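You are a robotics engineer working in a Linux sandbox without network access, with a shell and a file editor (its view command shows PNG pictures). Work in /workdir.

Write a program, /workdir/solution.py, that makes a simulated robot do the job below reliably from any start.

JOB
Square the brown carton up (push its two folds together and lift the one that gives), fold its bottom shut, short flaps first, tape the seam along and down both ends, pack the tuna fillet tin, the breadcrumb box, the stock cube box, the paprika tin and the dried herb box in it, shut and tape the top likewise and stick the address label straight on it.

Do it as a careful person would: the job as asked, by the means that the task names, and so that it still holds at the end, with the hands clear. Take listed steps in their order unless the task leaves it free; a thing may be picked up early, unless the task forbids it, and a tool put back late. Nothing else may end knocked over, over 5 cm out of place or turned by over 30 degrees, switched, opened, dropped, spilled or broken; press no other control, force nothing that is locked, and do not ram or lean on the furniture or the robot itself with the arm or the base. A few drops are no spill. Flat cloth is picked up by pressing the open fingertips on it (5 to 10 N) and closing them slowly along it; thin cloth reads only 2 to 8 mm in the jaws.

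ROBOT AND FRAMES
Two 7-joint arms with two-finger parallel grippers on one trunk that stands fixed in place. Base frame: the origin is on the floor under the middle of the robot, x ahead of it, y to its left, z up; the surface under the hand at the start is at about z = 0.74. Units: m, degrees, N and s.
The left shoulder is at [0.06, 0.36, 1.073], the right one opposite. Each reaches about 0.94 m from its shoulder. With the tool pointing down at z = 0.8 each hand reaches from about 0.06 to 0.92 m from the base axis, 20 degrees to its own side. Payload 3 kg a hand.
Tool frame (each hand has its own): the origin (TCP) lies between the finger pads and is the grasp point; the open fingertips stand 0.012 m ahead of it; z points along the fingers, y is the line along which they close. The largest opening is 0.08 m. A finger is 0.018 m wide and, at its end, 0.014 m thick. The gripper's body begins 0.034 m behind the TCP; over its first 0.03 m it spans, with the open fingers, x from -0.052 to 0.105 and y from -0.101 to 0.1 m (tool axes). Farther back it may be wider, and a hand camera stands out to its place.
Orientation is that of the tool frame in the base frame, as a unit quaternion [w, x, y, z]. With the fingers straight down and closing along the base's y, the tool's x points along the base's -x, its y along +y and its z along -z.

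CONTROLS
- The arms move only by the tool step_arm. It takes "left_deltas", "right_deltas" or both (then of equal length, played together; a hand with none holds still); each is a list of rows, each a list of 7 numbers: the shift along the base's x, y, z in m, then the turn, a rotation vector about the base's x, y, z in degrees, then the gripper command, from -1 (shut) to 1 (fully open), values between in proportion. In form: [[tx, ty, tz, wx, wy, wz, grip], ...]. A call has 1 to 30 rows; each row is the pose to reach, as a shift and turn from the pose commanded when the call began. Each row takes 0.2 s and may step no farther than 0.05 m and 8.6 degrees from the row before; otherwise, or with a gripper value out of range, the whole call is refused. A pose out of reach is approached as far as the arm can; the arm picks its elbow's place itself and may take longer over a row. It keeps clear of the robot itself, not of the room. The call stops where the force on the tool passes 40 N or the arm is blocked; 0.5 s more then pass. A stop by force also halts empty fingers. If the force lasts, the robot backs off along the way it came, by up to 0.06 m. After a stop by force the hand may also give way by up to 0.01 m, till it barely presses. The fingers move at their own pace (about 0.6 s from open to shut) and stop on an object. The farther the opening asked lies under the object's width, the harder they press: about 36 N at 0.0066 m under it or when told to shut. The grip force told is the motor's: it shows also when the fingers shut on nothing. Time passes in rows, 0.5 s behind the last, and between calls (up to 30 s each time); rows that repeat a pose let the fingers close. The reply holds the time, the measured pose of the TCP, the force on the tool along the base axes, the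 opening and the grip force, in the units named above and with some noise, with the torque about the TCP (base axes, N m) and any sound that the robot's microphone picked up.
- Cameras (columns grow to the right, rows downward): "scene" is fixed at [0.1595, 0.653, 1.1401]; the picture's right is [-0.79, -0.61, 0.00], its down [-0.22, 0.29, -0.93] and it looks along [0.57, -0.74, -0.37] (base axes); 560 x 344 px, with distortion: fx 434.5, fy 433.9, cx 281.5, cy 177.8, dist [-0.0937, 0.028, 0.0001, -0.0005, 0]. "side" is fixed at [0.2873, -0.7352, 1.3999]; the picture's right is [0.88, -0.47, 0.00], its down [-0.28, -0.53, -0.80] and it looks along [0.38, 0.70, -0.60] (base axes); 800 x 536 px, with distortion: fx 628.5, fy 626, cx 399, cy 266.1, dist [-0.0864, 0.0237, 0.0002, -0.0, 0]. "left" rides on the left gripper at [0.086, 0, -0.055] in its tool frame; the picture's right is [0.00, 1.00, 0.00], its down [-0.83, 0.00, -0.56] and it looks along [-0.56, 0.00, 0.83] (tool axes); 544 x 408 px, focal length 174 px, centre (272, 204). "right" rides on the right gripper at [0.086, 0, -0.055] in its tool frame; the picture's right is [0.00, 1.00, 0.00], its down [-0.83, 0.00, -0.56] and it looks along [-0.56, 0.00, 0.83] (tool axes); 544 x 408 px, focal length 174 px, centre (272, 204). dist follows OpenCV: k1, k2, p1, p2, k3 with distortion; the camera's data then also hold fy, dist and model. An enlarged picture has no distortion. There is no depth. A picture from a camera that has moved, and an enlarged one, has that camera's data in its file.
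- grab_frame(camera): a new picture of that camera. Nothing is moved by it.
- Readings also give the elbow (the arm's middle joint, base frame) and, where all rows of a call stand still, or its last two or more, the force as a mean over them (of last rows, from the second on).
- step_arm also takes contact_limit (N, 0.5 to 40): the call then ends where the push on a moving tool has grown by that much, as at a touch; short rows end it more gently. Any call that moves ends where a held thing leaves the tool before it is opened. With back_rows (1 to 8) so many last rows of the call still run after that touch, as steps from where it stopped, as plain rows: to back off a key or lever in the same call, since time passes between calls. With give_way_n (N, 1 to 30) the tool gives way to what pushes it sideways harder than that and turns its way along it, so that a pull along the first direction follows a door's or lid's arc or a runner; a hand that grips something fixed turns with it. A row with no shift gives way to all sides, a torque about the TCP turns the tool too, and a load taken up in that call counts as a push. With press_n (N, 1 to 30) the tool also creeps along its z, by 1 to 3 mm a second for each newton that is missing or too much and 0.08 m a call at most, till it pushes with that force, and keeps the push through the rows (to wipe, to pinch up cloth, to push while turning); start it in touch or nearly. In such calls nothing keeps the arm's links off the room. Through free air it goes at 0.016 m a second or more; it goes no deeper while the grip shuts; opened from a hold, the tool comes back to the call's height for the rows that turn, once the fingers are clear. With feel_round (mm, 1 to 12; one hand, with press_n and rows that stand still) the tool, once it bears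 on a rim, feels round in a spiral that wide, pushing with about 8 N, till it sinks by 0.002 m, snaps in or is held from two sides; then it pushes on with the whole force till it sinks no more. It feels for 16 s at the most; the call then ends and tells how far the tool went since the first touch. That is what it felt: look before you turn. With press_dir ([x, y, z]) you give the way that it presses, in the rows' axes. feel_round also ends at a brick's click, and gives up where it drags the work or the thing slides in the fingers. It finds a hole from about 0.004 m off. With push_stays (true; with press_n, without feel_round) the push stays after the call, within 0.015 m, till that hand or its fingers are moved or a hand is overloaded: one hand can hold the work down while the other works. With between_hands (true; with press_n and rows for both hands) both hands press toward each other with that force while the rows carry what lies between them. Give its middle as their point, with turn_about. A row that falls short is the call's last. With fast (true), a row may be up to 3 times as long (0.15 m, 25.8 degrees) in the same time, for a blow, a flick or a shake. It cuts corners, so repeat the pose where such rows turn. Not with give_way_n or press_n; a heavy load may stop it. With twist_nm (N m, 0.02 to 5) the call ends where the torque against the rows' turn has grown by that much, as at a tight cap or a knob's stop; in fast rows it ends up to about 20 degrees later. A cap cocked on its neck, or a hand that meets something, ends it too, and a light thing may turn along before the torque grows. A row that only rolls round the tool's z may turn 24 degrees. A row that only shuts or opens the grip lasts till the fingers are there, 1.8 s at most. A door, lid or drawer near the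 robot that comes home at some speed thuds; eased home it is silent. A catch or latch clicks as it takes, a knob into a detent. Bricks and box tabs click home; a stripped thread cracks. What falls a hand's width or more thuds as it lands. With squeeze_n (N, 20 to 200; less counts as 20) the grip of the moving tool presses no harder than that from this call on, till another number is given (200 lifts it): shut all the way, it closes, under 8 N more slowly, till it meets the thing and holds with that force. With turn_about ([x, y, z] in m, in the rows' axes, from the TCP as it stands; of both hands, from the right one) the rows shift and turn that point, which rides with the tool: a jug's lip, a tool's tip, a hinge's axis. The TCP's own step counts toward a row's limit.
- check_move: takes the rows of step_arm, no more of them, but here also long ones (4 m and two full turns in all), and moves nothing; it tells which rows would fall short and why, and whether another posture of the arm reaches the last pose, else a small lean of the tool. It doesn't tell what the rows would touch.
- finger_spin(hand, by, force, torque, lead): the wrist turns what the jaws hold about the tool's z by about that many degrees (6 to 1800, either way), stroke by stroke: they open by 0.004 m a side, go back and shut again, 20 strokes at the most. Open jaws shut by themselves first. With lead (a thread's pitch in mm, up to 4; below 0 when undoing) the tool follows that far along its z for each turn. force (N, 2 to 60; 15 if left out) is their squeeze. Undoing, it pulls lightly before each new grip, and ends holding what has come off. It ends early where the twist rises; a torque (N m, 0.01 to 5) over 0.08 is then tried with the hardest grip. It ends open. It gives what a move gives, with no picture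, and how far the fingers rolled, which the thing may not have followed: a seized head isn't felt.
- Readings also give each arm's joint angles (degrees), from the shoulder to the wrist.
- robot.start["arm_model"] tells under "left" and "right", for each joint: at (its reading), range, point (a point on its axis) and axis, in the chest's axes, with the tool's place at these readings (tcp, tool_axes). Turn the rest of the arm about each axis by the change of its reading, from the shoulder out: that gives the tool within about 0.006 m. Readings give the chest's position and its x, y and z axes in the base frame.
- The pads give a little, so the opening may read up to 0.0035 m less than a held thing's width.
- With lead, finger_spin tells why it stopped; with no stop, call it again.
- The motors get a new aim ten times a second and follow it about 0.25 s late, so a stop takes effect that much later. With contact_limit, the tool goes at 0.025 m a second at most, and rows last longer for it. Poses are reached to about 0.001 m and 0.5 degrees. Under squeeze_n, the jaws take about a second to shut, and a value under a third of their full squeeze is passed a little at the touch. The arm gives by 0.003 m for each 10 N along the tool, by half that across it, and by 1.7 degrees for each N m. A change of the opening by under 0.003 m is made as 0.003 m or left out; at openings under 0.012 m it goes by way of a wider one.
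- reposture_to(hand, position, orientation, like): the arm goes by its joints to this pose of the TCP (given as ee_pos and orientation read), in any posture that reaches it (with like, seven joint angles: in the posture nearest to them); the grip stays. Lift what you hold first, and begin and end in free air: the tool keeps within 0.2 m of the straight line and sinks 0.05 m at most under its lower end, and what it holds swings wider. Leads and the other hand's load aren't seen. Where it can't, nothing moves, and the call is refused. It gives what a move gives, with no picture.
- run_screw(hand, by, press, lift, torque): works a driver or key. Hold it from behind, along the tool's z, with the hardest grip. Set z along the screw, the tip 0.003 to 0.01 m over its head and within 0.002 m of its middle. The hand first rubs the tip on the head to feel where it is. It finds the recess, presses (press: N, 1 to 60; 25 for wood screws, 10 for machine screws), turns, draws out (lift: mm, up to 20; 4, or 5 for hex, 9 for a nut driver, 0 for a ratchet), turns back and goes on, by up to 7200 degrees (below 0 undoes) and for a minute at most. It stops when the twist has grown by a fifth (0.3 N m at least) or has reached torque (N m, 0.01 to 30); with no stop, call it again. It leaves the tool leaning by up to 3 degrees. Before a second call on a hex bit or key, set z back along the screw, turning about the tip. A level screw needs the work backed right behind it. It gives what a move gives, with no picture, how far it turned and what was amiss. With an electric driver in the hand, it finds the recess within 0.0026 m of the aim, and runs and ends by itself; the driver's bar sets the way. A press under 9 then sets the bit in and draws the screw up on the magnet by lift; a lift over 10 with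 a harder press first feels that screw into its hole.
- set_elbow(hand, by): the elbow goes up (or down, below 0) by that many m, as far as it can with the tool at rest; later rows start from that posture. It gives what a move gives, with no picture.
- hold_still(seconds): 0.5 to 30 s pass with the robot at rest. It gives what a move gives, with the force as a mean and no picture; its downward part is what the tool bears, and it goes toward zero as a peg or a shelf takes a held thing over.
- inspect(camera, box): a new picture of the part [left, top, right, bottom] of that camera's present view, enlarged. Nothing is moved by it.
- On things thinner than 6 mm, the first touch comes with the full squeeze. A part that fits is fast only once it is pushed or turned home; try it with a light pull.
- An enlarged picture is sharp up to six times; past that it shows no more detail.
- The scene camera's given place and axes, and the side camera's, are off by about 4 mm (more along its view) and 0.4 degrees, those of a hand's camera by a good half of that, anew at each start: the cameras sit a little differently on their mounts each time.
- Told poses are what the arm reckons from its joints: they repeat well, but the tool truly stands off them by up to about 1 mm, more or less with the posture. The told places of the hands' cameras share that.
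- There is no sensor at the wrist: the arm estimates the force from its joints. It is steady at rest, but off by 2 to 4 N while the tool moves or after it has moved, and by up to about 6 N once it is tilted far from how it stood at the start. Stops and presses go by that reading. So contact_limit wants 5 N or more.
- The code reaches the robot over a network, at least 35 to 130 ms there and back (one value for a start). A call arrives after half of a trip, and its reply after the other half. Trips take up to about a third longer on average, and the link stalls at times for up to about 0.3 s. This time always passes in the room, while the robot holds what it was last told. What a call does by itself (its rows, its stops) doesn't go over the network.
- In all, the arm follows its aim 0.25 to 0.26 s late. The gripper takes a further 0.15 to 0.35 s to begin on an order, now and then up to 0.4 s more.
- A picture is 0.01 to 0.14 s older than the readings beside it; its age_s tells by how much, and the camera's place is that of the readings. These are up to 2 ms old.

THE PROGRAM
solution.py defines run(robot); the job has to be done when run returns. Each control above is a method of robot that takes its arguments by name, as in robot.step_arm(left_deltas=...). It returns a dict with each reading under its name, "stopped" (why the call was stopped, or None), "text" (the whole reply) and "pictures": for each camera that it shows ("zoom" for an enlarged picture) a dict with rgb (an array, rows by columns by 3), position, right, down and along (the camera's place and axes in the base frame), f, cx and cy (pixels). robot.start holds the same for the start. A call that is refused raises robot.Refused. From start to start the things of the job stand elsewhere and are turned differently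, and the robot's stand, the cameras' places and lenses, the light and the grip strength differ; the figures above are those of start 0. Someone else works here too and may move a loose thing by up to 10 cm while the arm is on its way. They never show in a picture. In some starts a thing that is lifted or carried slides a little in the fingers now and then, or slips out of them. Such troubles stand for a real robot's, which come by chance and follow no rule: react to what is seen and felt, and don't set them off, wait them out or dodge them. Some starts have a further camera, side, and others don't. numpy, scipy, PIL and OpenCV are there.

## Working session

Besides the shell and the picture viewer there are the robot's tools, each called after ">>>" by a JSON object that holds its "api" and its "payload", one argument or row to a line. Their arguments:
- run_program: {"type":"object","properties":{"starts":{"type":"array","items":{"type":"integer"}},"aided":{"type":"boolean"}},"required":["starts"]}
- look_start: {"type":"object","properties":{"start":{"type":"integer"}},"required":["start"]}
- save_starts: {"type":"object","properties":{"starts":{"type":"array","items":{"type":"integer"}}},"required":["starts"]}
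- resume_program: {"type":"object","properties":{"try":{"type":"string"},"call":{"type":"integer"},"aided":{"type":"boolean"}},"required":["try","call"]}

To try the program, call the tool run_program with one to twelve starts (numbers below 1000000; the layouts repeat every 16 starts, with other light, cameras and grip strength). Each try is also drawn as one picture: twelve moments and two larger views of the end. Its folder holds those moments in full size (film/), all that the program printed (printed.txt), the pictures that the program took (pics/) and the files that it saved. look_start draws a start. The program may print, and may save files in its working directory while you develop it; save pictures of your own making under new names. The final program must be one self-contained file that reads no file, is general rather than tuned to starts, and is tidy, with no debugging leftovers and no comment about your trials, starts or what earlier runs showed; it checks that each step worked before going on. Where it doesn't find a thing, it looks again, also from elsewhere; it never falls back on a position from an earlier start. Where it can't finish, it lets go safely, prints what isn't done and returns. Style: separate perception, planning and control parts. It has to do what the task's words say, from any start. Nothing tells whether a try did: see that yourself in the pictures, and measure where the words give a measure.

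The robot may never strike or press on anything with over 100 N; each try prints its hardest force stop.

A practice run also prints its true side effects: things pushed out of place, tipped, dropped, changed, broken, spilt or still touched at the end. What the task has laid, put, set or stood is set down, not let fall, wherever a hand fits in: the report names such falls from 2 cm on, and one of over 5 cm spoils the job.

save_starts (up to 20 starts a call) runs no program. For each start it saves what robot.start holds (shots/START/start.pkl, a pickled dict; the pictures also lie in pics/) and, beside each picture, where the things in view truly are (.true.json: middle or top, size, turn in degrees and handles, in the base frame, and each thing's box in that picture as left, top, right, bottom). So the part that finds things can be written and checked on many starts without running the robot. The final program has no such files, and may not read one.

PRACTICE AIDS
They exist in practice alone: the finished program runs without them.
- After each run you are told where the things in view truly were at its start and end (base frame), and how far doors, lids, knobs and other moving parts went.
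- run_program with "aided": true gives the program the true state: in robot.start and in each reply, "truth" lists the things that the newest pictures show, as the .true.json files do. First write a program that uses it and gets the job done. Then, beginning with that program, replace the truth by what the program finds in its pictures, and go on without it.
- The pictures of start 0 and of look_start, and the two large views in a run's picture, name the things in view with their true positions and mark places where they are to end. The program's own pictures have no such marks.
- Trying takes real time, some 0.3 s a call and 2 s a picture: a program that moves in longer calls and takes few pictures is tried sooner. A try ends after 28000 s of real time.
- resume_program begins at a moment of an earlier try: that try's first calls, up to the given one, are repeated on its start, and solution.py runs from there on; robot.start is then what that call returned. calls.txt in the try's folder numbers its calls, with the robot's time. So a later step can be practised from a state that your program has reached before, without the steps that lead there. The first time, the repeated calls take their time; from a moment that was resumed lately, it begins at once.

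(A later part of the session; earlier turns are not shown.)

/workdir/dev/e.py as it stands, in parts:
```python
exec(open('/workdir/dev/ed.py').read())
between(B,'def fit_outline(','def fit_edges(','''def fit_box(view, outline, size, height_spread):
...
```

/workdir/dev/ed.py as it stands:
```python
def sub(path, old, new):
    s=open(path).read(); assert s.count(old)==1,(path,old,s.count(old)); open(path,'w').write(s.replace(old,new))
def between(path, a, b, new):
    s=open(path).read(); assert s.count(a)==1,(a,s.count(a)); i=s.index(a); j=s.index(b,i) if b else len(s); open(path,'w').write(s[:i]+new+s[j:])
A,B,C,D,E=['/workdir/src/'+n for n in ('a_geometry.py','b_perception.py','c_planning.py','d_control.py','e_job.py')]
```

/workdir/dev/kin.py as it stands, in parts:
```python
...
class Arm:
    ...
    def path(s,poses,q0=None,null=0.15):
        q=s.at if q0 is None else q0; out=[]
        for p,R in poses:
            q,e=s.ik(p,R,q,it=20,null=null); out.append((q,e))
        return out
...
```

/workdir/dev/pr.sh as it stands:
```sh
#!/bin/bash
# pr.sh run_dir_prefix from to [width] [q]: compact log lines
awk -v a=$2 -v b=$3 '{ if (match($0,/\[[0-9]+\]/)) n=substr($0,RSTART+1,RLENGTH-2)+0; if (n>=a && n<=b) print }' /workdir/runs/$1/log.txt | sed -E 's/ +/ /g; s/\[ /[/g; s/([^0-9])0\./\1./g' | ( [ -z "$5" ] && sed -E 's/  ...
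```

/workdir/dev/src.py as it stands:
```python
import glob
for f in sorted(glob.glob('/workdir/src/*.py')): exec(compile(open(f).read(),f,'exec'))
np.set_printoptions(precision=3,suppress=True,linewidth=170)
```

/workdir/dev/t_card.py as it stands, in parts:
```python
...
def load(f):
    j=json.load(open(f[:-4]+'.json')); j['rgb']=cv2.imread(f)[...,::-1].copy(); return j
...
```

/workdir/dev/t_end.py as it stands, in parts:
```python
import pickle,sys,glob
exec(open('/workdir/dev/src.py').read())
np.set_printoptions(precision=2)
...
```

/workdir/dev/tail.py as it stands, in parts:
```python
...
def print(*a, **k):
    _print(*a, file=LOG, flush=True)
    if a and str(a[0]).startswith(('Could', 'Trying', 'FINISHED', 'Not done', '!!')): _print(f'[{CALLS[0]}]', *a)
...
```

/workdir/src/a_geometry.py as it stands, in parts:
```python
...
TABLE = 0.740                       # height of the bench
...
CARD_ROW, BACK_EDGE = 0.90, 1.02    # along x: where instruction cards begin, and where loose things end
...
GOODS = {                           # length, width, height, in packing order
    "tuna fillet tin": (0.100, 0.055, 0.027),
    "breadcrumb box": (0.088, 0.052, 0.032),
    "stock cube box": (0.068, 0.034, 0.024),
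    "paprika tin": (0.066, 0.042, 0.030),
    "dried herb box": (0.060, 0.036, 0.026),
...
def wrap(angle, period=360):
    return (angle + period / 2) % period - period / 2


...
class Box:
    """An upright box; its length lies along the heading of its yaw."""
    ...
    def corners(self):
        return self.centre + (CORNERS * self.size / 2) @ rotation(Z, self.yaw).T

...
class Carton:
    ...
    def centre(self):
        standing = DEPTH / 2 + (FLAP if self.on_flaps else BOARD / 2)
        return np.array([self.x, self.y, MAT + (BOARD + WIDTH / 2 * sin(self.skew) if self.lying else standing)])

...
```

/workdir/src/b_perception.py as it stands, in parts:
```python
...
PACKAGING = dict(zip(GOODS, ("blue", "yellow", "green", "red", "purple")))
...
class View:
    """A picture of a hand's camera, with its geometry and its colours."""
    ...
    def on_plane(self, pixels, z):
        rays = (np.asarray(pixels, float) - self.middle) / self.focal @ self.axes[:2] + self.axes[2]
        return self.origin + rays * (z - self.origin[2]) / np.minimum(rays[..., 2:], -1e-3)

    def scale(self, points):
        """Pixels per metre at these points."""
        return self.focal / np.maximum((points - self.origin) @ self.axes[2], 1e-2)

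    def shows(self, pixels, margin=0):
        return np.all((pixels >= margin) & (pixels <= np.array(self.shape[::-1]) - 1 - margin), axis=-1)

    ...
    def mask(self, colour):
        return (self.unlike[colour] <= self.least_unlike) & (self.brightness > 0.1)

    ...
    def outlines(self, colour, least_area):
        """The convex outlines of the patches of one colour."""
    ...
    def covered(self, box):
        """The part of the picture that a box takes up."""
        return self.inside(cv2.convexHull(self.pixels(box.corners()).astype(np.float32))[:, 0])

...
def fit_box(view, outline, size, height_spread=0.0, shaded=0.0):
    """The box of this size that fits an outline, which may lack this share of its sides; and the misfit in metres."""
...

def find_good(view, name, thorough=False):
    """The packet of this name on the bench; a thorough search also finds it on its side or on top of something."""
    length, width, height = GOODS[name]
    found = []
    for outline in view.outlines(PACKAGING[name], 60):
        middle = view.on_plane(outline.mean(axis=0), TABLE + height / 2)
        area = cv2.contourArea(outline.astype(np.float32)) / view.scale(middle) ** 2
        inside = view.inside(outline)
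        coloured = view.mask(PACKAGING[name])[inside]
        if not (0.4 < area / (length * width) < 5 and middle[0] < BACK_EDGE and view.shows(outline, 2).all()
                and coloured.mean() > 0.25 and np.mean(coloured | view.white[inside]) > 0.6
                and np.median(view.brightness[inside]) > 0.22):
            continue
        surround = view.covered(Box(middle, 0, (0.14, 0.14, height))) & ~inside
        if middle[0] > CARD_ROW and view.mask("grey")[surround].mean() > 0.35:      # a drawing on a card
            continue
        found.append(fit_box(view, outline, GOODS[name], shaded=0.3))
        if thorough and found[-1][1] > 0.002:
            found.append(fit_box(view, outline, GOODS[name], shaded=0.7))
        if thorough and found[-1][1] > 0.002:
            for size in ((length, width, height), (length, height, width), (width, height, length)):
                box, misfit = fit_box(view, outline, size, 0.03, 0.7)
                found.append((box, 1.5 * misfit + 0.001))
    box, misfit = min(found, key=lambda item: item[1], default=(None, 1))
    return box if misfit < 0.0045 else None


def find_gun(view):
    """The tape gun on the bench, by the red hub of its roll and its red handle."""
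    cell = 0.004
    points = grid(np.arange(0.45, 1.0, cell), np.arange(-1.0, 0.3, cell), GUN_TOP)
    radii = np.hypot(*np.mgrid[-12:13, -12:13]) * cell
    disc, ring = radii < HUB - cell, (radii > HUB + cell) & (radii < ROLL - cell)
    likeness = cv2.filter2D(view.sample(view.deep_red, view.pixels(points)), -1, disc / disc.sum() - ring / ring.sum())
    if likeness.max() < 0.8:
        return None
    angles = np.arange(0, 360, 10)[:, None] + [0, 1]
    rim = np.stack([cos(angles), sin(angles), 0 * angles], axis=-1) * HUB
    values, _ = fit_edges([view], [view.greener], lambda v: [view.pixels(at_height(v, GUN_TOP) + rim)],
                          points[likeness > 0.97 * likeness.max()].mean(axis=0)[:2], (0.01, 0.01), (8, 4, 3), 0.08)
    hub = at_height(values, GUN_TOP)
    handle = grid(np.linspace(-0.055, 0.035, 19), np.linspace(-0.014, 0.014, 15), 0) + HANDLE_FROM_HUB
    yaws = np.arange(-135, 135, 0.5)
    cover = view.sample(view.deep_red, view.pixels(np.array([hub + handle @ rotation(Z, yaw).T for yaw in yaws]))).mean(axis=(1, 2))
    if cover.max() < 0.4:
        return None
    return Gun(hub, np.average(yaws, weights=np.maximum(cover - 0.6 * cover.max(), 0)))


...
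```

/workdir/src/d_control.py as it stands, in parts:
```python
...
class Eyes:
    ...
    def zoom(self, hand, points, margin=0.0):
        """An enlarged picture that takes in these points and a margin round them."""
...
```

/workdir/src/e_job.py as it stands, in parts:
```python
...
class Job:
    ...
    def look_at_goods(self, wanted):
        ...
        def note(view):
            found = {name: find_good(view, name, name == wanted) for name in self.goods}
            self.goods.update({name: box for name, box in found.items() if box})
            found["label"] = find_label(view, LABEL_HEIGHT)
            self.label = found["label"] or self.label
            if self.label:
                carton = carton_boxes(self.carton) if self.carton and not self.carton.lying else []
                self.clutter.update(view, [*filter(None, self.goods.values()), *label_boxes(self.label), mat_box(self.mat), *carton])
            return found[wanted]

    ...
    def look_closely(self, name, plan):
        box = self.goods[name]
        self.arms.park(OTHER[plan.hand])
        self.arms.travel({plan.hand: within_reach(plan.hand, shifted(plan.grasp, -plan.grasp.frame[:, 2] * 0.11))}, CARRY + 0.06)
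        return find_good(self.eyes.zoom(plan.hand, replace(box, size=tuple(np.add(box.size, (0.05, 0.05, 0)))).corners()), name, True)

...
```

View /workdir/v/a.png

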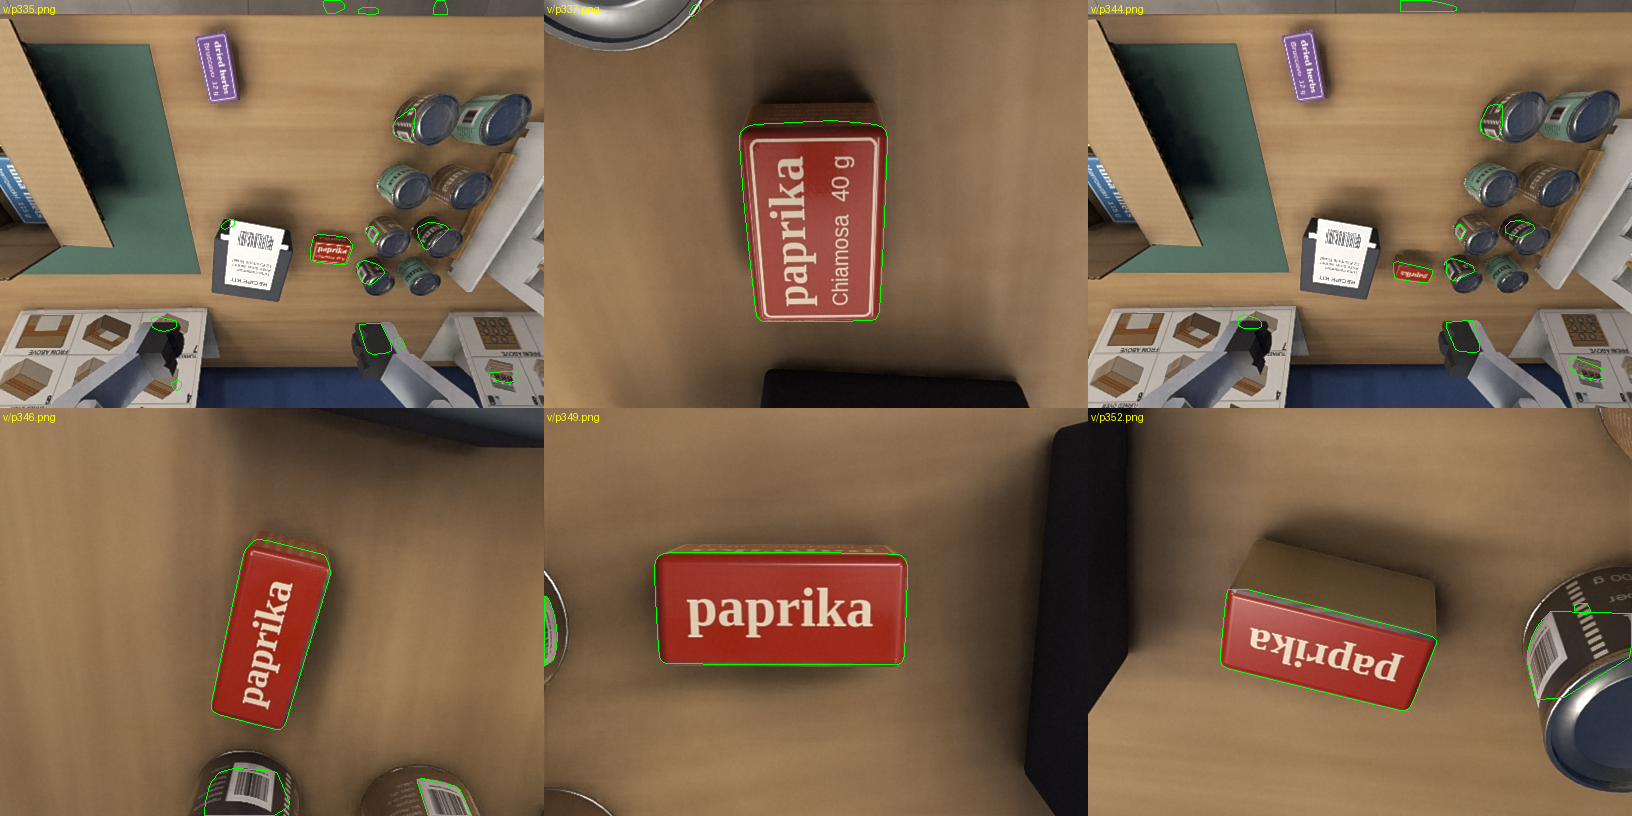

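```bash
cd /workdir; cat runs/094_start147/printed.txt | cut -c1-250; dev/pr.sh 094_start147 308 335 220 q; echo ...; dev/pr.sh 094_start147 484 512 260 q
```

```text
[236] Trying again: stopped in row 6 (left hand): the held thing left the tool; the commanded pose is now the measured one.
[321] Trying again: stopped in row 7 (right hand): the arm was blocked (hand on something outside); the commanded pose is now the measured one.
[334] Trying again: stopped in row 20 (right hand): the held thing left the tool; the commanded pose is now the measured one.
[492] Could not lay the label on the carton: a pose was not reached.
[509] FINISHED 509
 [308] drag R p[.865 -.126 .827] F[0 1 2] o0 g18 q5,65,19,61,-39,36,-140 
 [309] drag R p[.885 -.126 .786] F[0 0 0] o0 g18 q8,77,19,44,-37,40,-144 
 [310] drag R p[.886 -.127 .782] F[1 0 4] o0 g18 q8,78,19,43,-37,40,-145 
 [311] drag R p[.867 -.115 .783] F[2 0 4] o0 g18 q8,72,18,54,-39,36,-140 
 [312] drag R p[.837 -.115 .874] F[0 1 1] o0 g18 q4,55,19,73,-39,36,-136 
 [313] approach R p[.639 -.62 1.077] F[0 1 0] o0 g18 q-28,15,4,98,-1,67,-64 
 [314] search L p[.681 .07 1.05 ] F[0 0 -1] o80 g0 q29,26,-5,86,2,68,24 
 [316] look_closely L p[.64 .62 1.08] F[1 -2 0] o80 g0 q-4,16,-23,97,7,68,-69 
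 [317] look_closely R p[.846 -.143 .883] F[1 1 1] o0 g18 q-7,57,29,73,-17,35,-161 
 [319] drag R p[.861 -.122 .829] F[2 2 0] o0 g18 q-2,67,28,62,-18,35,-162 
 [320] drag R p[.877 -.107 .792] F[1 1 1] o0 g18 q3,78,27,46,-18,39,-164 
 [321] drag R p[.882 -.105 .793] F[0 0 1] o0 g18 q4,79,27,43,-18,39,-164 stopped in row 7 (right hand): the arm was blocked (hand on something outside); the comman
Trying again: stopped in row 7 (right hand): the arm was blocked (hand on something outside); the commanded pose is now the measured one.
 [322] drag R p[.86 -.127 .884] F[1 1 1] o0 g18 q-4,60,29,67,-18,36,-161 
 [323] approach R p[.64 -.621 1.077] F[0 2 -1] o0 g18 q-29,15,6,98,-1,67,-63 
 [324] search L p[.68 .07 1.05] F[0 0 -2] o80 g0 q29,25,-5,87,2,68,24 
 [326] look_closely L p[.64 .621 1.08 ] F[-2 -1 -1] o80 g0 q-5,16,-22,97,7,68,-68 
 [327] look_closely R p[.821 -.194 .974] F[1 0 1] o74 g0 q-12,44,32,79,-20,48,-173 
 [328] look_closely R p[.845 -.138 .869] F[0 0 0] o74 g0 q-6,60,31,68,-28,42,-188 
 [330] pick R p[.858 -.125 .812] F[0 0 1] o74 g0 q-1,70,29,57,-29,42,-188 
 [331] pick R p[.872 -.115 .773] F[0 0 1] o74 g0 q4,82,29,39,-28,46,-192 
 [332] pick R p[.873 -.115 .773] F[0 2 7] o58 g25 q4,82,29,39,-28,46,-192 
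 [333] pick R p[.853 -.129 .84 ] F[0 1 -1] o58 g25 q-3,65,30,62,-29,42,-187 
 [334] put R p[.619 -.051 .9 ] F[0 1 0] o0 g20 q22,30,12,103,-23,54,-67 heard: thud stopped in row 20 (right hand): the held thing left the tool; the commanded pose is now th
Trying again: stopped in row 20 (right hand): the held thing left the tool; the commanded pose is now the measured one.
 [335] transfer R p[.614 -.036 .998] F[-1 2 0] o0 g19 q22,23,14,98,-20,65,-70 
...
 [484] take_label L p[.801 .054 .834] F[2 1 5] o0 g25 q27,54,-3,80,-98,31,35 
 [485] take_label L p[.701 .031 .929] F[1 0 -2] o0 g25 q33,31,-2,104,-96,36,35 
 [486] lay_label L p[.607 -.259 .977] F[1 -1 0] o0 g25 q44,48,14,70,-64,51,0 
 [487] lay_label L p[.593 -.258 .868] F[1 -2 0] o0 g25 q43,57,16,68,-60,47,-1 
 [488] lay_label L p[.593 -.258 .868] F[0 -1 0] o12 g0 q43,57,16,68,-60,47,-1 
 [489] lay_label L p[.563 -.26 .868] F[2 0 0] o12 g0 q44,53,15,74,-61,46,3 
 [490] lay_label L p[.502 -.26 .918] F[0 -1 -1] o12 g0 q45,43,19,85,-61,50,8 
Could not lay the label on the carton: a pose was not reached.
 [493] let_go L p[.639 .62 1.08 ] F[1 0 -1] o12 g0 q-10,15,-15,98,4,68,-67 
 [494] locate L p[.637 -.119 1.11 ] F[1 0 0] o79 g0 q25,31,16,75,8,64,-55 R p[.637 -.458 1.11 ] F[1 1 0] o80 g0 q-19,8,4,103,20,75,-112 
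 [497] locate L p[.636 -.02 1.11 ] F[0 -1 -2] o79 g0 q16,19,16,92,14,60,-66 
 LOCATE [497] seen (.6364,-.2903) yaw .6 skew 89.2 flaps [90 90 90 90] s.79 | true None
 [498] label_on_lid L p[.64 .62 1.08] F[1 -2 -1] o79 g0 q-14,15,-11,97,3,68,-66 
 [499] label_on_lid R p[.637 -.289 1.05 ] F[-1 2 0] o80 g0 q-1,7,9,113,-2,60,8 
== 15 press the label down [500] t=1053.7 real 4353
 [501] press_label R p[.676 -.259 .858] F[0 2 0] o30 g0 q2,30,8,110,-6,40,13 
 [502] press_label R p[.676 -.259 .849] F[-3 1 9] o30 g0 q2,31,7,111,-6,39,13 
 [503] press_label R p[.636 -.259 .859] F[0 1 0] o30 g0 q2,24,8,120,-6,36,13 
 [504] press_label R p[.636 -.259 .85 ] F[-3 1 9] o30 g0 q2,26,8,120,-6,35,13 
 [505] press_label R p[.596 -.26 .858] F[1 2 0] o30 g0 q2,19,8,128,-5,33,14 
 [506] press_label R p[.596 -.26 .849] F[-4 0 9] o30 g0 q2,20,8,128,-6,32,14 
 [507] label_on_lid R p[.637 -.29 1.05 ] F[1 2 1] o80 g0 q0,7,8,113,-1,60,7 
 [509] let_go R p[.64 -.619 1.08 ] F[0 2 -1] o80 g0 q-20,15,-4,98,1,67,-65 
FINISHED 509
```

```bash
cd /workdir; sed -n 488,495p runs/094_start147/calls.txt; for d in runs/0[89]*_start*; do grep -l "pose was not reached" $d/log.txt 2>/dev/null; done; grep -c hold_still runs/0[89]*_start*/calls.txt | grep -v ":0"
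```

```text
488 1025.8 s step_arm
489 1028.3 s step_arm
490 1031.2 s step_arm
491 1037.8 s hold_still
492 1039.6 s step_arm
493 1043.9 s step_arm
494 1044.0 s inspect
495 1044.0 s inspect
runs/084_start112/log.txt
runs/085_start114/log.txt
runs/094_start147/log.txt
runs/094_start147/calls.txt:1
```

```bash
cd /workdir/dev; cat > t_slips.py <<'EOF'
from src import *
import pickle,re,glob,os
from PIL import Image
tiles=[]
for r in sorted(glob.glob('/workdir/runs/0[789]*_start*')):
    if not os.path.exists(r+'/log.txt') or not os.path.exists(r+'/data.pkl'): continue
    name=None; ev=[]
    for l in open(r+'/log.txt'):
        m=re.match(r'== \d+ pack the (.*) \[',l)
        if m: name=m.group(1)
        m=re.match(r'\s+\[(\d+)\] (pick|put) . p\[(.*?)\].*left the tool',l)
        if m: ev.append((int(m.group(1)),m.group(2),m.group(3),name))
    if not ev: continue
    try: D=pickle.load(open(r+'/data.pkl','rb'))
    except Exception as e: print(r,e); continue
    for c,w,p,name in ev:
        nxt=[d for d in D if d['call']>c][:6]
        close=[d for d in nxt if d['who'][-1] in('look_closely','close_in','shows_inside')]
        if not close: print(os.path.basename(r),c,name,'no look'); continue
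        d=close[0]; v=View(d['picture'],d['gains'],d['mount']); b=find_good(v,name,True)
        print(os.path.basename(r),c,w,' '.join(p.split()),name,d['who'][-1],None if b is None else (b.centre.round(3).tolist(),b.size))
        tiles.append(cv2.resize(d['picture']['rgb'],(272,204)))
while len(tiles)%6: tiles.append(tiles[0]*0)
Image.fromarray(np.vstack([np.hstack(tiles[i:i+6]) for i in range(0,len(tiles),6)])).save('/workdir/v/a.png')
EOF
python t_slips.py
```

```text
076_start12 380 pick 0.574 -0.069 0.836 paprika tin close_in ([0.574, -0.069, 0.755], (0.066, 0.042, 0.03))
078_start6 532 put 0.692 0.073 0.899 dried herb box close_in ([0.681, 0.061, 0.753], (0.06, 0.036, 0.026))
078_start6 550 put 0.68 0.02 0.9 dried herb box close_in ([0.682, 0.063, 0.753], (0.06, 0.036, 0.026))
078_start6 599 dried herb box no look
079_start12 219 pick 0.595 0.072 0.846 tuna fillet tin shows_inside None
079_start12 331 pick 0.571 -0.065 0.847 paprika tin look_closely ([0.576, -0.063, 0.755], (0.066, 0.042, 0.03))
079_start2 289 put 0.703 0.149 0.9 paprika tin look_closely ([0.72, 0.19, 0.755], (0.066, 0.042, 0.03))
080_start13 256 pick 0.563 0.083 0.838 stock cube box shows_inside None
080_start13 365 pick 0.609 -0.024 0.849 paprika tin shows_inside None
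082_start97 316 put 0.565 -0.065 0.9 dried herb box look_closely ([0.565, -0.03, 0.753], (0.06, 0.036, 0.026))
084_start108 244 put 0.634 0.067 0.901 breadcrumb box look_closely ([0.644, 0.058, 0.756], (0.088, 0.052, 0.032))
084_start109 263 pick 0.675 0.135 0.849 breadcrumb box shows_inside None
084_start109 304 put 0.631 0.056 0.9 stock cube box look_closely ([0.678, 0.034, 0.752], (0.068, 0.034, 0.024))
086_start109 230 pick 0.674 0.135 0.832 breadcrumb box shows_inside None
086_start115 238 put 0.655 0.12 0.901 breadcrumb box look_closely ([0.642, 0.116, 0.756], (0.088, 0.052, 0.032))
086_start115 275 pick 0.56 0.043 0.843 stock cube box shows_inside None
086_start115 297 pick 0.56 0.045 0.827 stock cube box look_closely ([0.561, 0.05, 0.752], (0.068, 0.034, 0.024))
086_start122 318 put 0.639 -0.018 0.899 dried herb box look_closely ([0.674, -0.054, 0.753], (0.06, 0.036, 0.026))
086_start122 337 put 0.584 -0.011 0.9 dried herb box look_closely ([0.597, -0.057, 0.753], (0.06, 0.036, 0.026))
088_start124 240 put 0.676 0.069 0.9 breadcrumb box look_closely ([0.7, 0.058, 0.756], (0.088, 0.052, 0.032))
088_start124 251 pick 0.697 0.063 0.851 breadcrumb box shows_inside None
088_start132 301 pick 0.644 0.051 0.847 paprika tin shows_inside None
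094_start142 316 put 0.637 -0.103 0.9 dried herb box shows_inside None
094_start145 291 pick 0.634 0.007 0.841 paprika tin shows_inside None
094_start145 321 put 0.585 -0.058 0.9 dried herb box look_closely ([0.594, -0.051, 0.753], (0.06, 0.036, 0.026))
094_start146 341 pick 0.803 0.175 0.846 paprika tin look_closely ([0.847, 0.161, 0.775], (0.042, 0.03, 0.066))
094_start147 236 put 0.664 0.146 0.902 breadcrumb box look_closely ([0.684, 0.151, 0.756], (0.088, 0.052, 0.032))
094_start147 334 put 0.619 -0.051 0.9 dried herb box look_closely ([0.621, -0.043, 0.753], (0.06, 0.036, 0.026))
```

View /workdir/v/a.png

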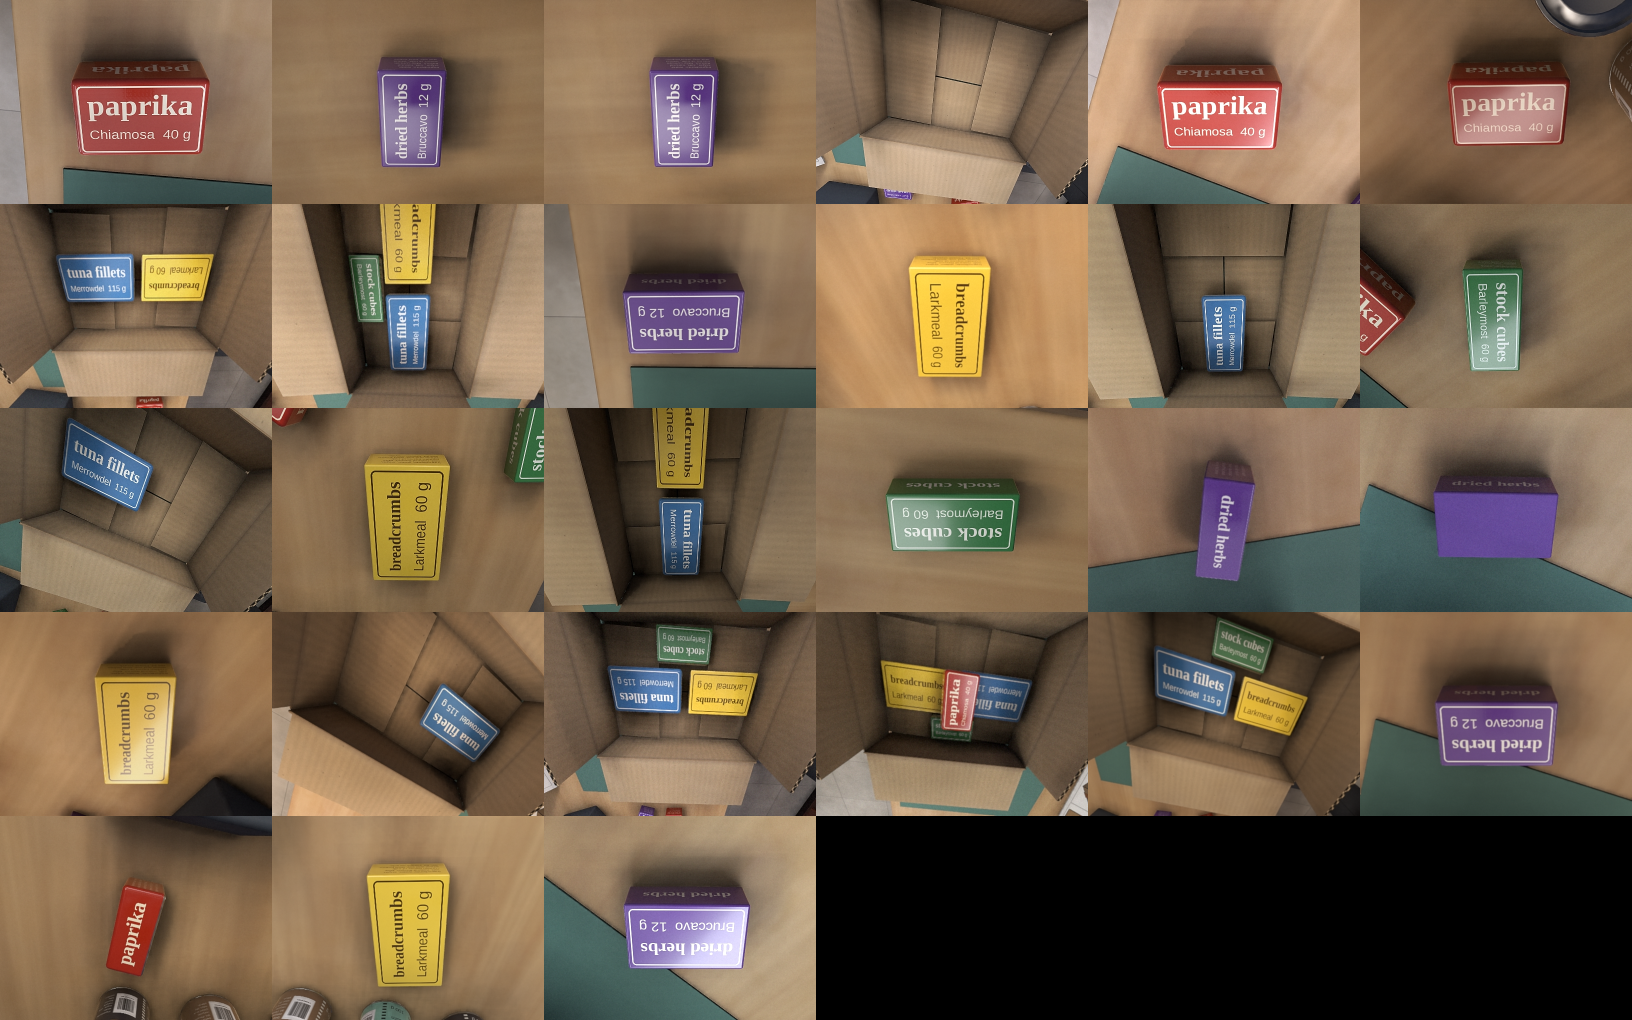

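```bash
cd /workdir; cat > /tmp/e1.py <<'EOF'
exec(open('/workdir/dev/ed.py').read())
between(B, 'def find_good(view, name, thorough=False):', 'def find_gun(view):', '''def find_good(view, name, expected=None):
    """The packet of this name on the bench.

    Given the size that it is expected to have as it lies, it is also found on its side or on top of something.
    One picture may fit several of these, so the first that fits well is taken.
    """
    length, width, height = size = GOODS[name]
    guesses = [(expected or size, 0, 0.3)]
    if expected:
        sizes = dict.fromkeys((expected, size, (length, height, width), (width, height, length)))
        guesses += [(size, raised, 0.9) for raised in (0, 0.03) for size in sizes]
    found = []
    for outline in view.outlines(PACKAGING[name], 60):
        middle = view.on_plane(outline.mean(axis=0), TABLE + height / 2)
        area = cv2.contourArea(outline.astype(np.float32)) / view.scale(middle) ** 2
        inside = view.inside(outline)
        coloured = view.mask(PACKAGING[name])[inside]
        if not (0.4 < area / (length * width) < 5 and middle[0] < BACK_EDGE and view.shows(outline, 2).all()
                and coloured.mean() > 0.25 and np.mean(coloured | view.white[inside]) > 0.6
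                and np.median(view.brightness[inside]) > 0.22):
            continue
        surround = view.covered(Box(middle, 0, (0.14, 0.14, height))) & ~inside
        if middle[0] > CARD_ROW and view.mask("grey")[surround].mean() > 0.35:      # a drawing on a card
            continue
        for size, raised, shaded in guesses:
            box, misfit = fit_box(view, outline, size, raised, shaded)
            found.append((box, 1.5 * misfit + 0.001 if raised else misfit))
            if found[-1][1] < 0.002:
                break
    box, misfit = min(found, key=lambda item: item[1], default=(None, 1))
    return box if misfit < 0.0045 else None


''')
sub(E, '''            found = {name: find_good(view, name, name == wanted) for name in self.goods}''',
'''            found = {name: find_good(view, name, GOODS[name] if name == wanted else None) for name in self.goods}''')
sub(E, '''        return find_good(self.eyes.zoom(plan.hand, replace(box, size=tuple(np.add(box.size, (0.05, 0.05, 0)))).corners()), name, True)''',
'''        return find_good(self.eyes.zoom(plan.hand, box.corners(), 0.025), name, box.size)''')
EOF
python /tmp/e1.py; cd dev; cat > t_g4.py <<'EOF'
import pickle,sys,glob,re,os
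exec(open('/workdir/dev/src.py').read())
new=find_good
old_src=open('/workdir/src_bak_094/b_perception.py').read()
i=old_src.index('def find_good'); j=old_src.index('def find_gun')
exec(old_src[i:j].replace('def find_good','def old'))
f=lambda b: None if b is None else (b.centre.round(3).tolist(), round(b.yaw%180), b.size)
n=0
for r in sorted(sum((glob.glob('/workdir/runs/'+p) for p in sys.argv[1:]),[])):
    if not os.path.exists(r+'/data.pkl'): continue
    marks=[(int(m.group(2)),m.group(1)) for m in (re.match(r'== \d+ (.*) \[(\d+)\]',l) for l in open(r+'/log.txt')) if m]
    last=None
    for d in pickle.load(open(r+'/data.pkl','rb')):
        if 'pack' not in d['who'] or d['who'][-1] not in('search','look_closely'): continue
        if '146' in r and d['call']>400: continue
        name=[t for c,t in marks if c<d['call']][-1][9:]
        v=View(d['picture'],d['gains'],d['mount'])
        a=old(v,name,True); b=new(v,name,GOODS[name] if d['who'][-1]=='search' or last is None else last.size); last=b or last; n+=1
        if (a is None)!=(b is None) or a and (a.size!=b.size or np.linalg.norm(a.centre-b.centre)>0.002 or abs(wrap(a.yaw-b.yaw,180))>3) or b and b.size!=GOODS[name]:
            print(os.path.basename(r),d['call'],d['who'][-1][:6],name[:7],'old',f(a),'new',f(b))
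print(n)
EOF
(python t_g4.py '094*' '08[2-4]*' > /tmp/o1.txt &  python t_g4.py '08[5-8]*' > /tmp/o2.txt; wait); cat /tmp/o1.txt /tmp/o2.txt
```

```text
082_start99 296 search dried h old ([0.888, -0.131, 0.753], 128, (0.06, 0.036, 0.026)) new ([0.871, -0.119, 0.77], 33, (0.036, 0.026, 0.06))
082_start99 310 search dried h old ([0.888, -0.131, 0.753], 128, (0.06, 0.036, 0.026)) new ([0.871, -0.119, 0.77], 33, (0.036, 0.026, 0.06))
082_start99 313 look_c dried h old ([0.882, -0.128, 0.753], 121, (0.06, 0.036, 0.026)) new ([0.854, -0.138, 0.77], 134, (0.036, 0.026, 0.06))
082_start99 315 look_c dried h old ([0.881, -0.128, 0.753], 120, (0.06, 0.036, 0.026)) new ([0.852, -0.138, 0.77], 134, (0.036, 0.026, 0.06))
083_start100 213 look_c tuna fi old ([0.59, 0.154, 0.754], 93, (0.1, 0.055, 0.027)) new ([0.556, 0.152, 0.79], 94, (0.055, 0.027, 0.1))
083_start108 283 search stock c old ([0.931, 0.094, 0.752], 123, (0.068, 0.034, 0.024)) new ([0.93, 0.094, 0.752], 119, (0.068, 0.034, 0.024))
083_start108 363 search stock c old ([0.936, 0.095, 0.752], 137, (0.068, 0.034, 0.024)) new ([0.932, 0.093, 0.752], 123, (0.068, 0.034, 0.024))
083_start108 403 search stock c old ([0.931, 0.094, 0.752], 122, (0.068, 0.034, 0.024)) new ([0.93, 0.094, 0.752], 119, (0.068, 0.034, 0.024))
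083_start108 450 search stock c old ([0.933, 0.094, 0.752], 123, (0.068, 0.034, 0.024)) new ([0.932, 0.093, 0.752], 119, (0.068, 0.034, 0.024))
083_start108 531 search stock c old ([0.936, 0.095, 0.752], 139, (0.068, 0.034, 0.024)) new ([0.923, 0.09, 0.757], 125, (0.068, 0.024, 0.034))
083_start108 572 search stock c old ([0.932, 0.093, 0.752], 124, (0.068, 0.034, 0.024)) new ([0.93, 0.093, 0.752], 120, (0.068, 0.034, 0.024))
083_start108 592 search stock c old ([0.935, 0.095, 0.752], 137, (0.068, 0.034, 0.024)) new ([0.931, 0.094, 0.752], 126, (0.068, 0.034, 0.024))
083_start108 739 search stock c old ([0.931, 0.094, 0.752], 125, (0.068, 0.034, 0.024)) new ([0.93, 0.093, 0.752], 122, (0.068, 0.034, 0.024))
083_start108 800 search stock c old ([0.934, 0.095, 0.752], 137, (0.068, 0.034, 0.024)) new ([0.931, 0.093, 0.752], 124, (0.068, 0.034, 0.024))
083_start108 840 search stock c old ([0.93, 0.094, 0.752], 120, (0.068, 0.034, 0.024)) new ([0.658, 0.167, 0.774], 100, (0.034, 0.024, 0.068))
094_start146 344 search paprika old ([0.855, 0.169, 0.755], 64, (0.066, 0.042, 0.03)) new ([0.844, 0.166, 0.761], 75, (0.066, 0.03, 0.042))
094_start146 346 look_c paprika old ([0.847, 0.161, 0.775], 79, (0.042, 0.03, 0.066)) new ([0.848, 0.169, 0.761], 79, (0.066, 0.03, 0.042))
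094_start146 349 look_c paprika old ([0.847, 0.17, 0.761], 75, (0.066, 0.03, 0.042)) new ([0.847, 0.17, 0.761], 79, (0.066, 0.03, 0.042))
094_start146 352 look_c paprika old None new ([0.847, 0.167, 0.761], 80, (0.066, 0.03, 0.042))
094_start146 354 search paprika old ([0.854, 0.169, 0.755], 67, (0.066, 0.042, 0.03)) new ([0.844, 0.166, 0.761], 76, (0.066, 0.03, 0.042))
094_start146 356 look_c paprika old ([0.847, 0.161, 0.774], 80, (0.042, 0.03, 0.066)) new ([0.848, 0.169, 0.761], 80, (0.066, 0.03, 0.042))
094_start146 359 look_c paprika old ([0.848, 0.17, 0.761], 82, (0.066, 0.03, 0.042)) new ([0.847, 0.17, 0.761], 80, (0.066, 0.03, 0.042))
094_start146 362 look_c paprika old ([0.847, 0.161, 0.777], 80, (0.042, 0.03, 0.066)) new ([0.849, 0.169, 0.761], 80, (0.066, 0.03, 0.042))
094_start146 377 search paprika old ([0.855, 0.169, 0.755], 63, (0.066, 0.042, 0.03)) new ([0.844, 0.165, 0.761], 73, (0.066, 0.03, 0.042))
094_start146 379 look_c paprika old ([0.847, 0.161, 0.776], 80, (0.042, 0.03, 0.066)) new ([0.849, 0.169, 0.761], 80, (0.066, 0.03, 0.042))
094_start146 382 look_c paprika old ([0.847, 0.17, 0.761], 75, (0.066, 0.03, 0.042)) new ([0.847, 0.17, 0.761], 80, (0.066, 0.03, 0.042))
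094_start146 385 look_c paprika old None new ([0.847, 0.168, 0.761], 80, (0.066, 0.03, 0.042))
094_start146 387 search paprika old ([0.854, 0.169, 0.755], 63, (0.066, 0.042, 0.03)) new ([0.844, 0.165, 0.761], 73, (0.066, 0.03, 0.042))
094_start146 389 look_c paprika old ([0.847, 0.162, 0.774], 79, (0.042, 0.03, 0.066)) new ([0.849, 0.169, 0.761], 79, (0.066, 0.03, 0.042))
094_start146 392 look_c paprika old ([0.847, 0.17, 0.761], 74, (0.066, 0.03, 0.042)) new ([0.847, 0.17, 0.761], 79, (0.066, 0.03, 0.042))
094_start146 395 look_c paprika old ([0.846, 0.161, 0.777], 79, (0.042, 0.03, 0.066)) new ([0.848, 0.167, 0.761], 79, (0.066, 0.03, 0.042))
745
085_start115 294 search dried h old ([0.854, -0.108, 0.79], 21, (0.036, 0.026, 0.06)) new ([0.873, -0.12, 0.77], 29, (0.036, 0.026, 0.06))
085_start115 302 search dried h old ([0.89, -0.13, 0.753], 133, (0.06, 0.036, 0.026)) new ([0.872, -0.119, 0.77], 34, (0.036, 0.026, 0.06))
086_start115 344 search dried h old ([0.891, -0.131, 0.753], 131, (0.06, 0.036, 0.026)) new ([0.873, -0.12, 0.77], 107, (0.036, 0.026, 0.06))
086_start122 332 look_c dried h old ([0.674, -0.054, 0.753], 73, (0.06, 0.036, 0.026)) new ([0.675, -0.047, 0.758], 72, (0.06, 0.026, 0.036))
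088_start131 302 search dried h old ([0.892, -0.128, 0.753], 134, (0.06, 0.036, 0.026)) new ([0.874, -0.118, 0.77], 28, (0.036, 0.026, 0.06))
088_start134 219 search tuna fi old ([0.581, 0.088, 0.87], 101, (0.055, 0.027, 0.1)) new ([0.581, 0.088, 0.87], 101, (0.055, 0.027, 0.1))
483
```

```bash
cd /workdir/dev; cat > t_g5.py <<'EOF'
import pickle,sys,glob,re,os
from PIL import Image
exec(open('/workdir/dev/src.py').read())
cases={'082_start99':('dried herb box',[296,313,315]),'083_start100':('tuna fillet tin',[213]),'085_start115':('dried herb box',[294,302]),'086_start122':('dried herb box',[332]),'088_start134':('tuna fillet tin',[219]),'083_start108':('stock cube box',[531,840])}
tiles=[]
for r,(name,calls) in cases.items():
    for d in pickle.load(open(f'/workdir/runs/{r}/data.pkl','rb')):
        if d['call'] not in calls: continue
        v=View(d['picture'],d['gains'],d['mount']); L,W,H=GOODS[name]
        seen=[]; _fb=fit_box
        def fit_box(view,outline,*a):
            if not any(o is outline for o in seen): seen.append(outline)
            return _fb(view,outline,*a)
        find_good(v,name,GOODS[name]); fit_box=_fb
        img=d['picture']['rgb'].copy()
        for o in seen:
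            cv2.polylines(img,[o.astype(np.int32)],True,(255,0,0),1)
            print(r,d['call'],v.on_plane(o.mean(0),0.75)[:2],*[' '.join(f'{fit_box(v,o,s,hs,sh)[1]*1000:.1f}' for hs,sh in ((0,0.3),(0,0.7),(0,0.9),(0.03,0.7)))+' |' for s in ((L,W,H),(L,H,W),(W,H,L))])
        tiles.append(cv2.resize(img,(408,306)))
while len(tiles)%4: tiles.append(tiles[0]*0)
Image.fromarray(np.vstack([np.hstack(tiles[i:i+4]) for i in range(0,len(tiles),4)])).save('/workdir/v/a.png')
EOF
python t_g5.py
```

```text
082_start99 296 [ 0.889 -0.13 ] 3.1 3.1 3.1 2.3 | 3.6 3.7 3.7 3.1 | 2.4 2.2 2.1 1.7 |
082_start99 313 [ 0.88 -0.13] 0.5 0.3 0.2 0.8 | 1.3 1.0 0.9 1.2 | 4.4 2.8 1.9 2.7 |
082_start99 315 [ 0.884 -0.127] 0.6 0.4 0.2 0.5 | 1.5 1.1 1.0 1.5 | 4.6 2.8 1.8 5.0 |
083_start100 213 [0.593 0.161] 2.6 2.3 2.1 3.5 | 4.0 4.0 4.0 5.1 | 2.9 1.6 1.1 1.4 |
085_start115 294 [ 0.892 -0.133] 3.5 3.5 3.8 2.4 | 4.2 3.9 4.1 3.2 | 2.2 2.2 2.1 1.6 |
085_start115 302 [ 0.888 -0.135] 3.2 3.3 3.3 2.5 | 4.2 4.2 4.2 3.3 | 2.4 2.3 2.2 1.8 |
086_start122 332 [ 0.672 -0.058] 3.3 2.7 2.5 4.6 | 2.6 1.4 0.5 3.8 | 1.6 1.2 1.0 3.8 |
088_start134 219 [0.9   0.069] 26.8 26.8 26.9 5.4 | 25.2 25.3 25.3 5.9 | 22.7 22.6 22.6 3.0 |
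088_start134 219 [0.795 0.289] 24.4 22.7 21.4 20.5 | 19.7 17.3 16.6 17.3 | 16.7 9.1 6.4 16.0 |
088_start134 219 [0.7   0.381] 25.8 23.4 22.9 21.2 | 20.5 17.1 15.8 18.7 | 18.6 9.8 6.5 20.9 |
088_start134 219 [0.7   0.291] 26.1 24.5 23.4 21.7 | 20.3 18.5 17.4 18.8 | 14.3 8.8 6.7 16.5 |
088_start134 219 [0.609 0.381] 27.0 24.8 23.7 21.5 | 20.6 17.5 16.1 18.1 | 18.2 9.7 6.4 21.0 |
088_start134 219 [0.605 0.292] 27.7 26.4 25.9 23.3 | 21.1 19.7 19.6 18.6 | 13.6 8.8 7.4 15.6 |
088_start134 219 [0.566 0.101] 2.3 2.3 2.3 2.3 | 7.4 7.4 7.4 5.7 | 13.2 13.2 13.2 0.8 |
083_start108 531 [0.933 0.095] 3.4 2.7 2.2 2.8 | 3.8 2.2 1.5 2.6 | 8.4 6.4 5.9 5.8 |
083_start108 531 [0.587 0.296] 14.7 13.1 12.4 13.5 | 13.3 10.0 8.9 11.8 | 14.1 7.5 4.8 13.1 |
083_start108 840 [0.938 0.101] 3.3 2.6 1.9 2.9 | 3.7 2.1 1.4 4.5 | 8.4 6.0 5.4 5.5 |
083_start108 840 [0.84  0.277] 13.5 11.6 11.0 12.5 | 13.1 10.2 9.2 12.8 | 15.6 7.5 3.4 13.5 |
083_start108 840 [0.675 0.205] 13.1 11.7 11.0 10.7 | 12.4 10.5 8.7 10.1 | 9.6 4.9 1.8 8.2 |
```

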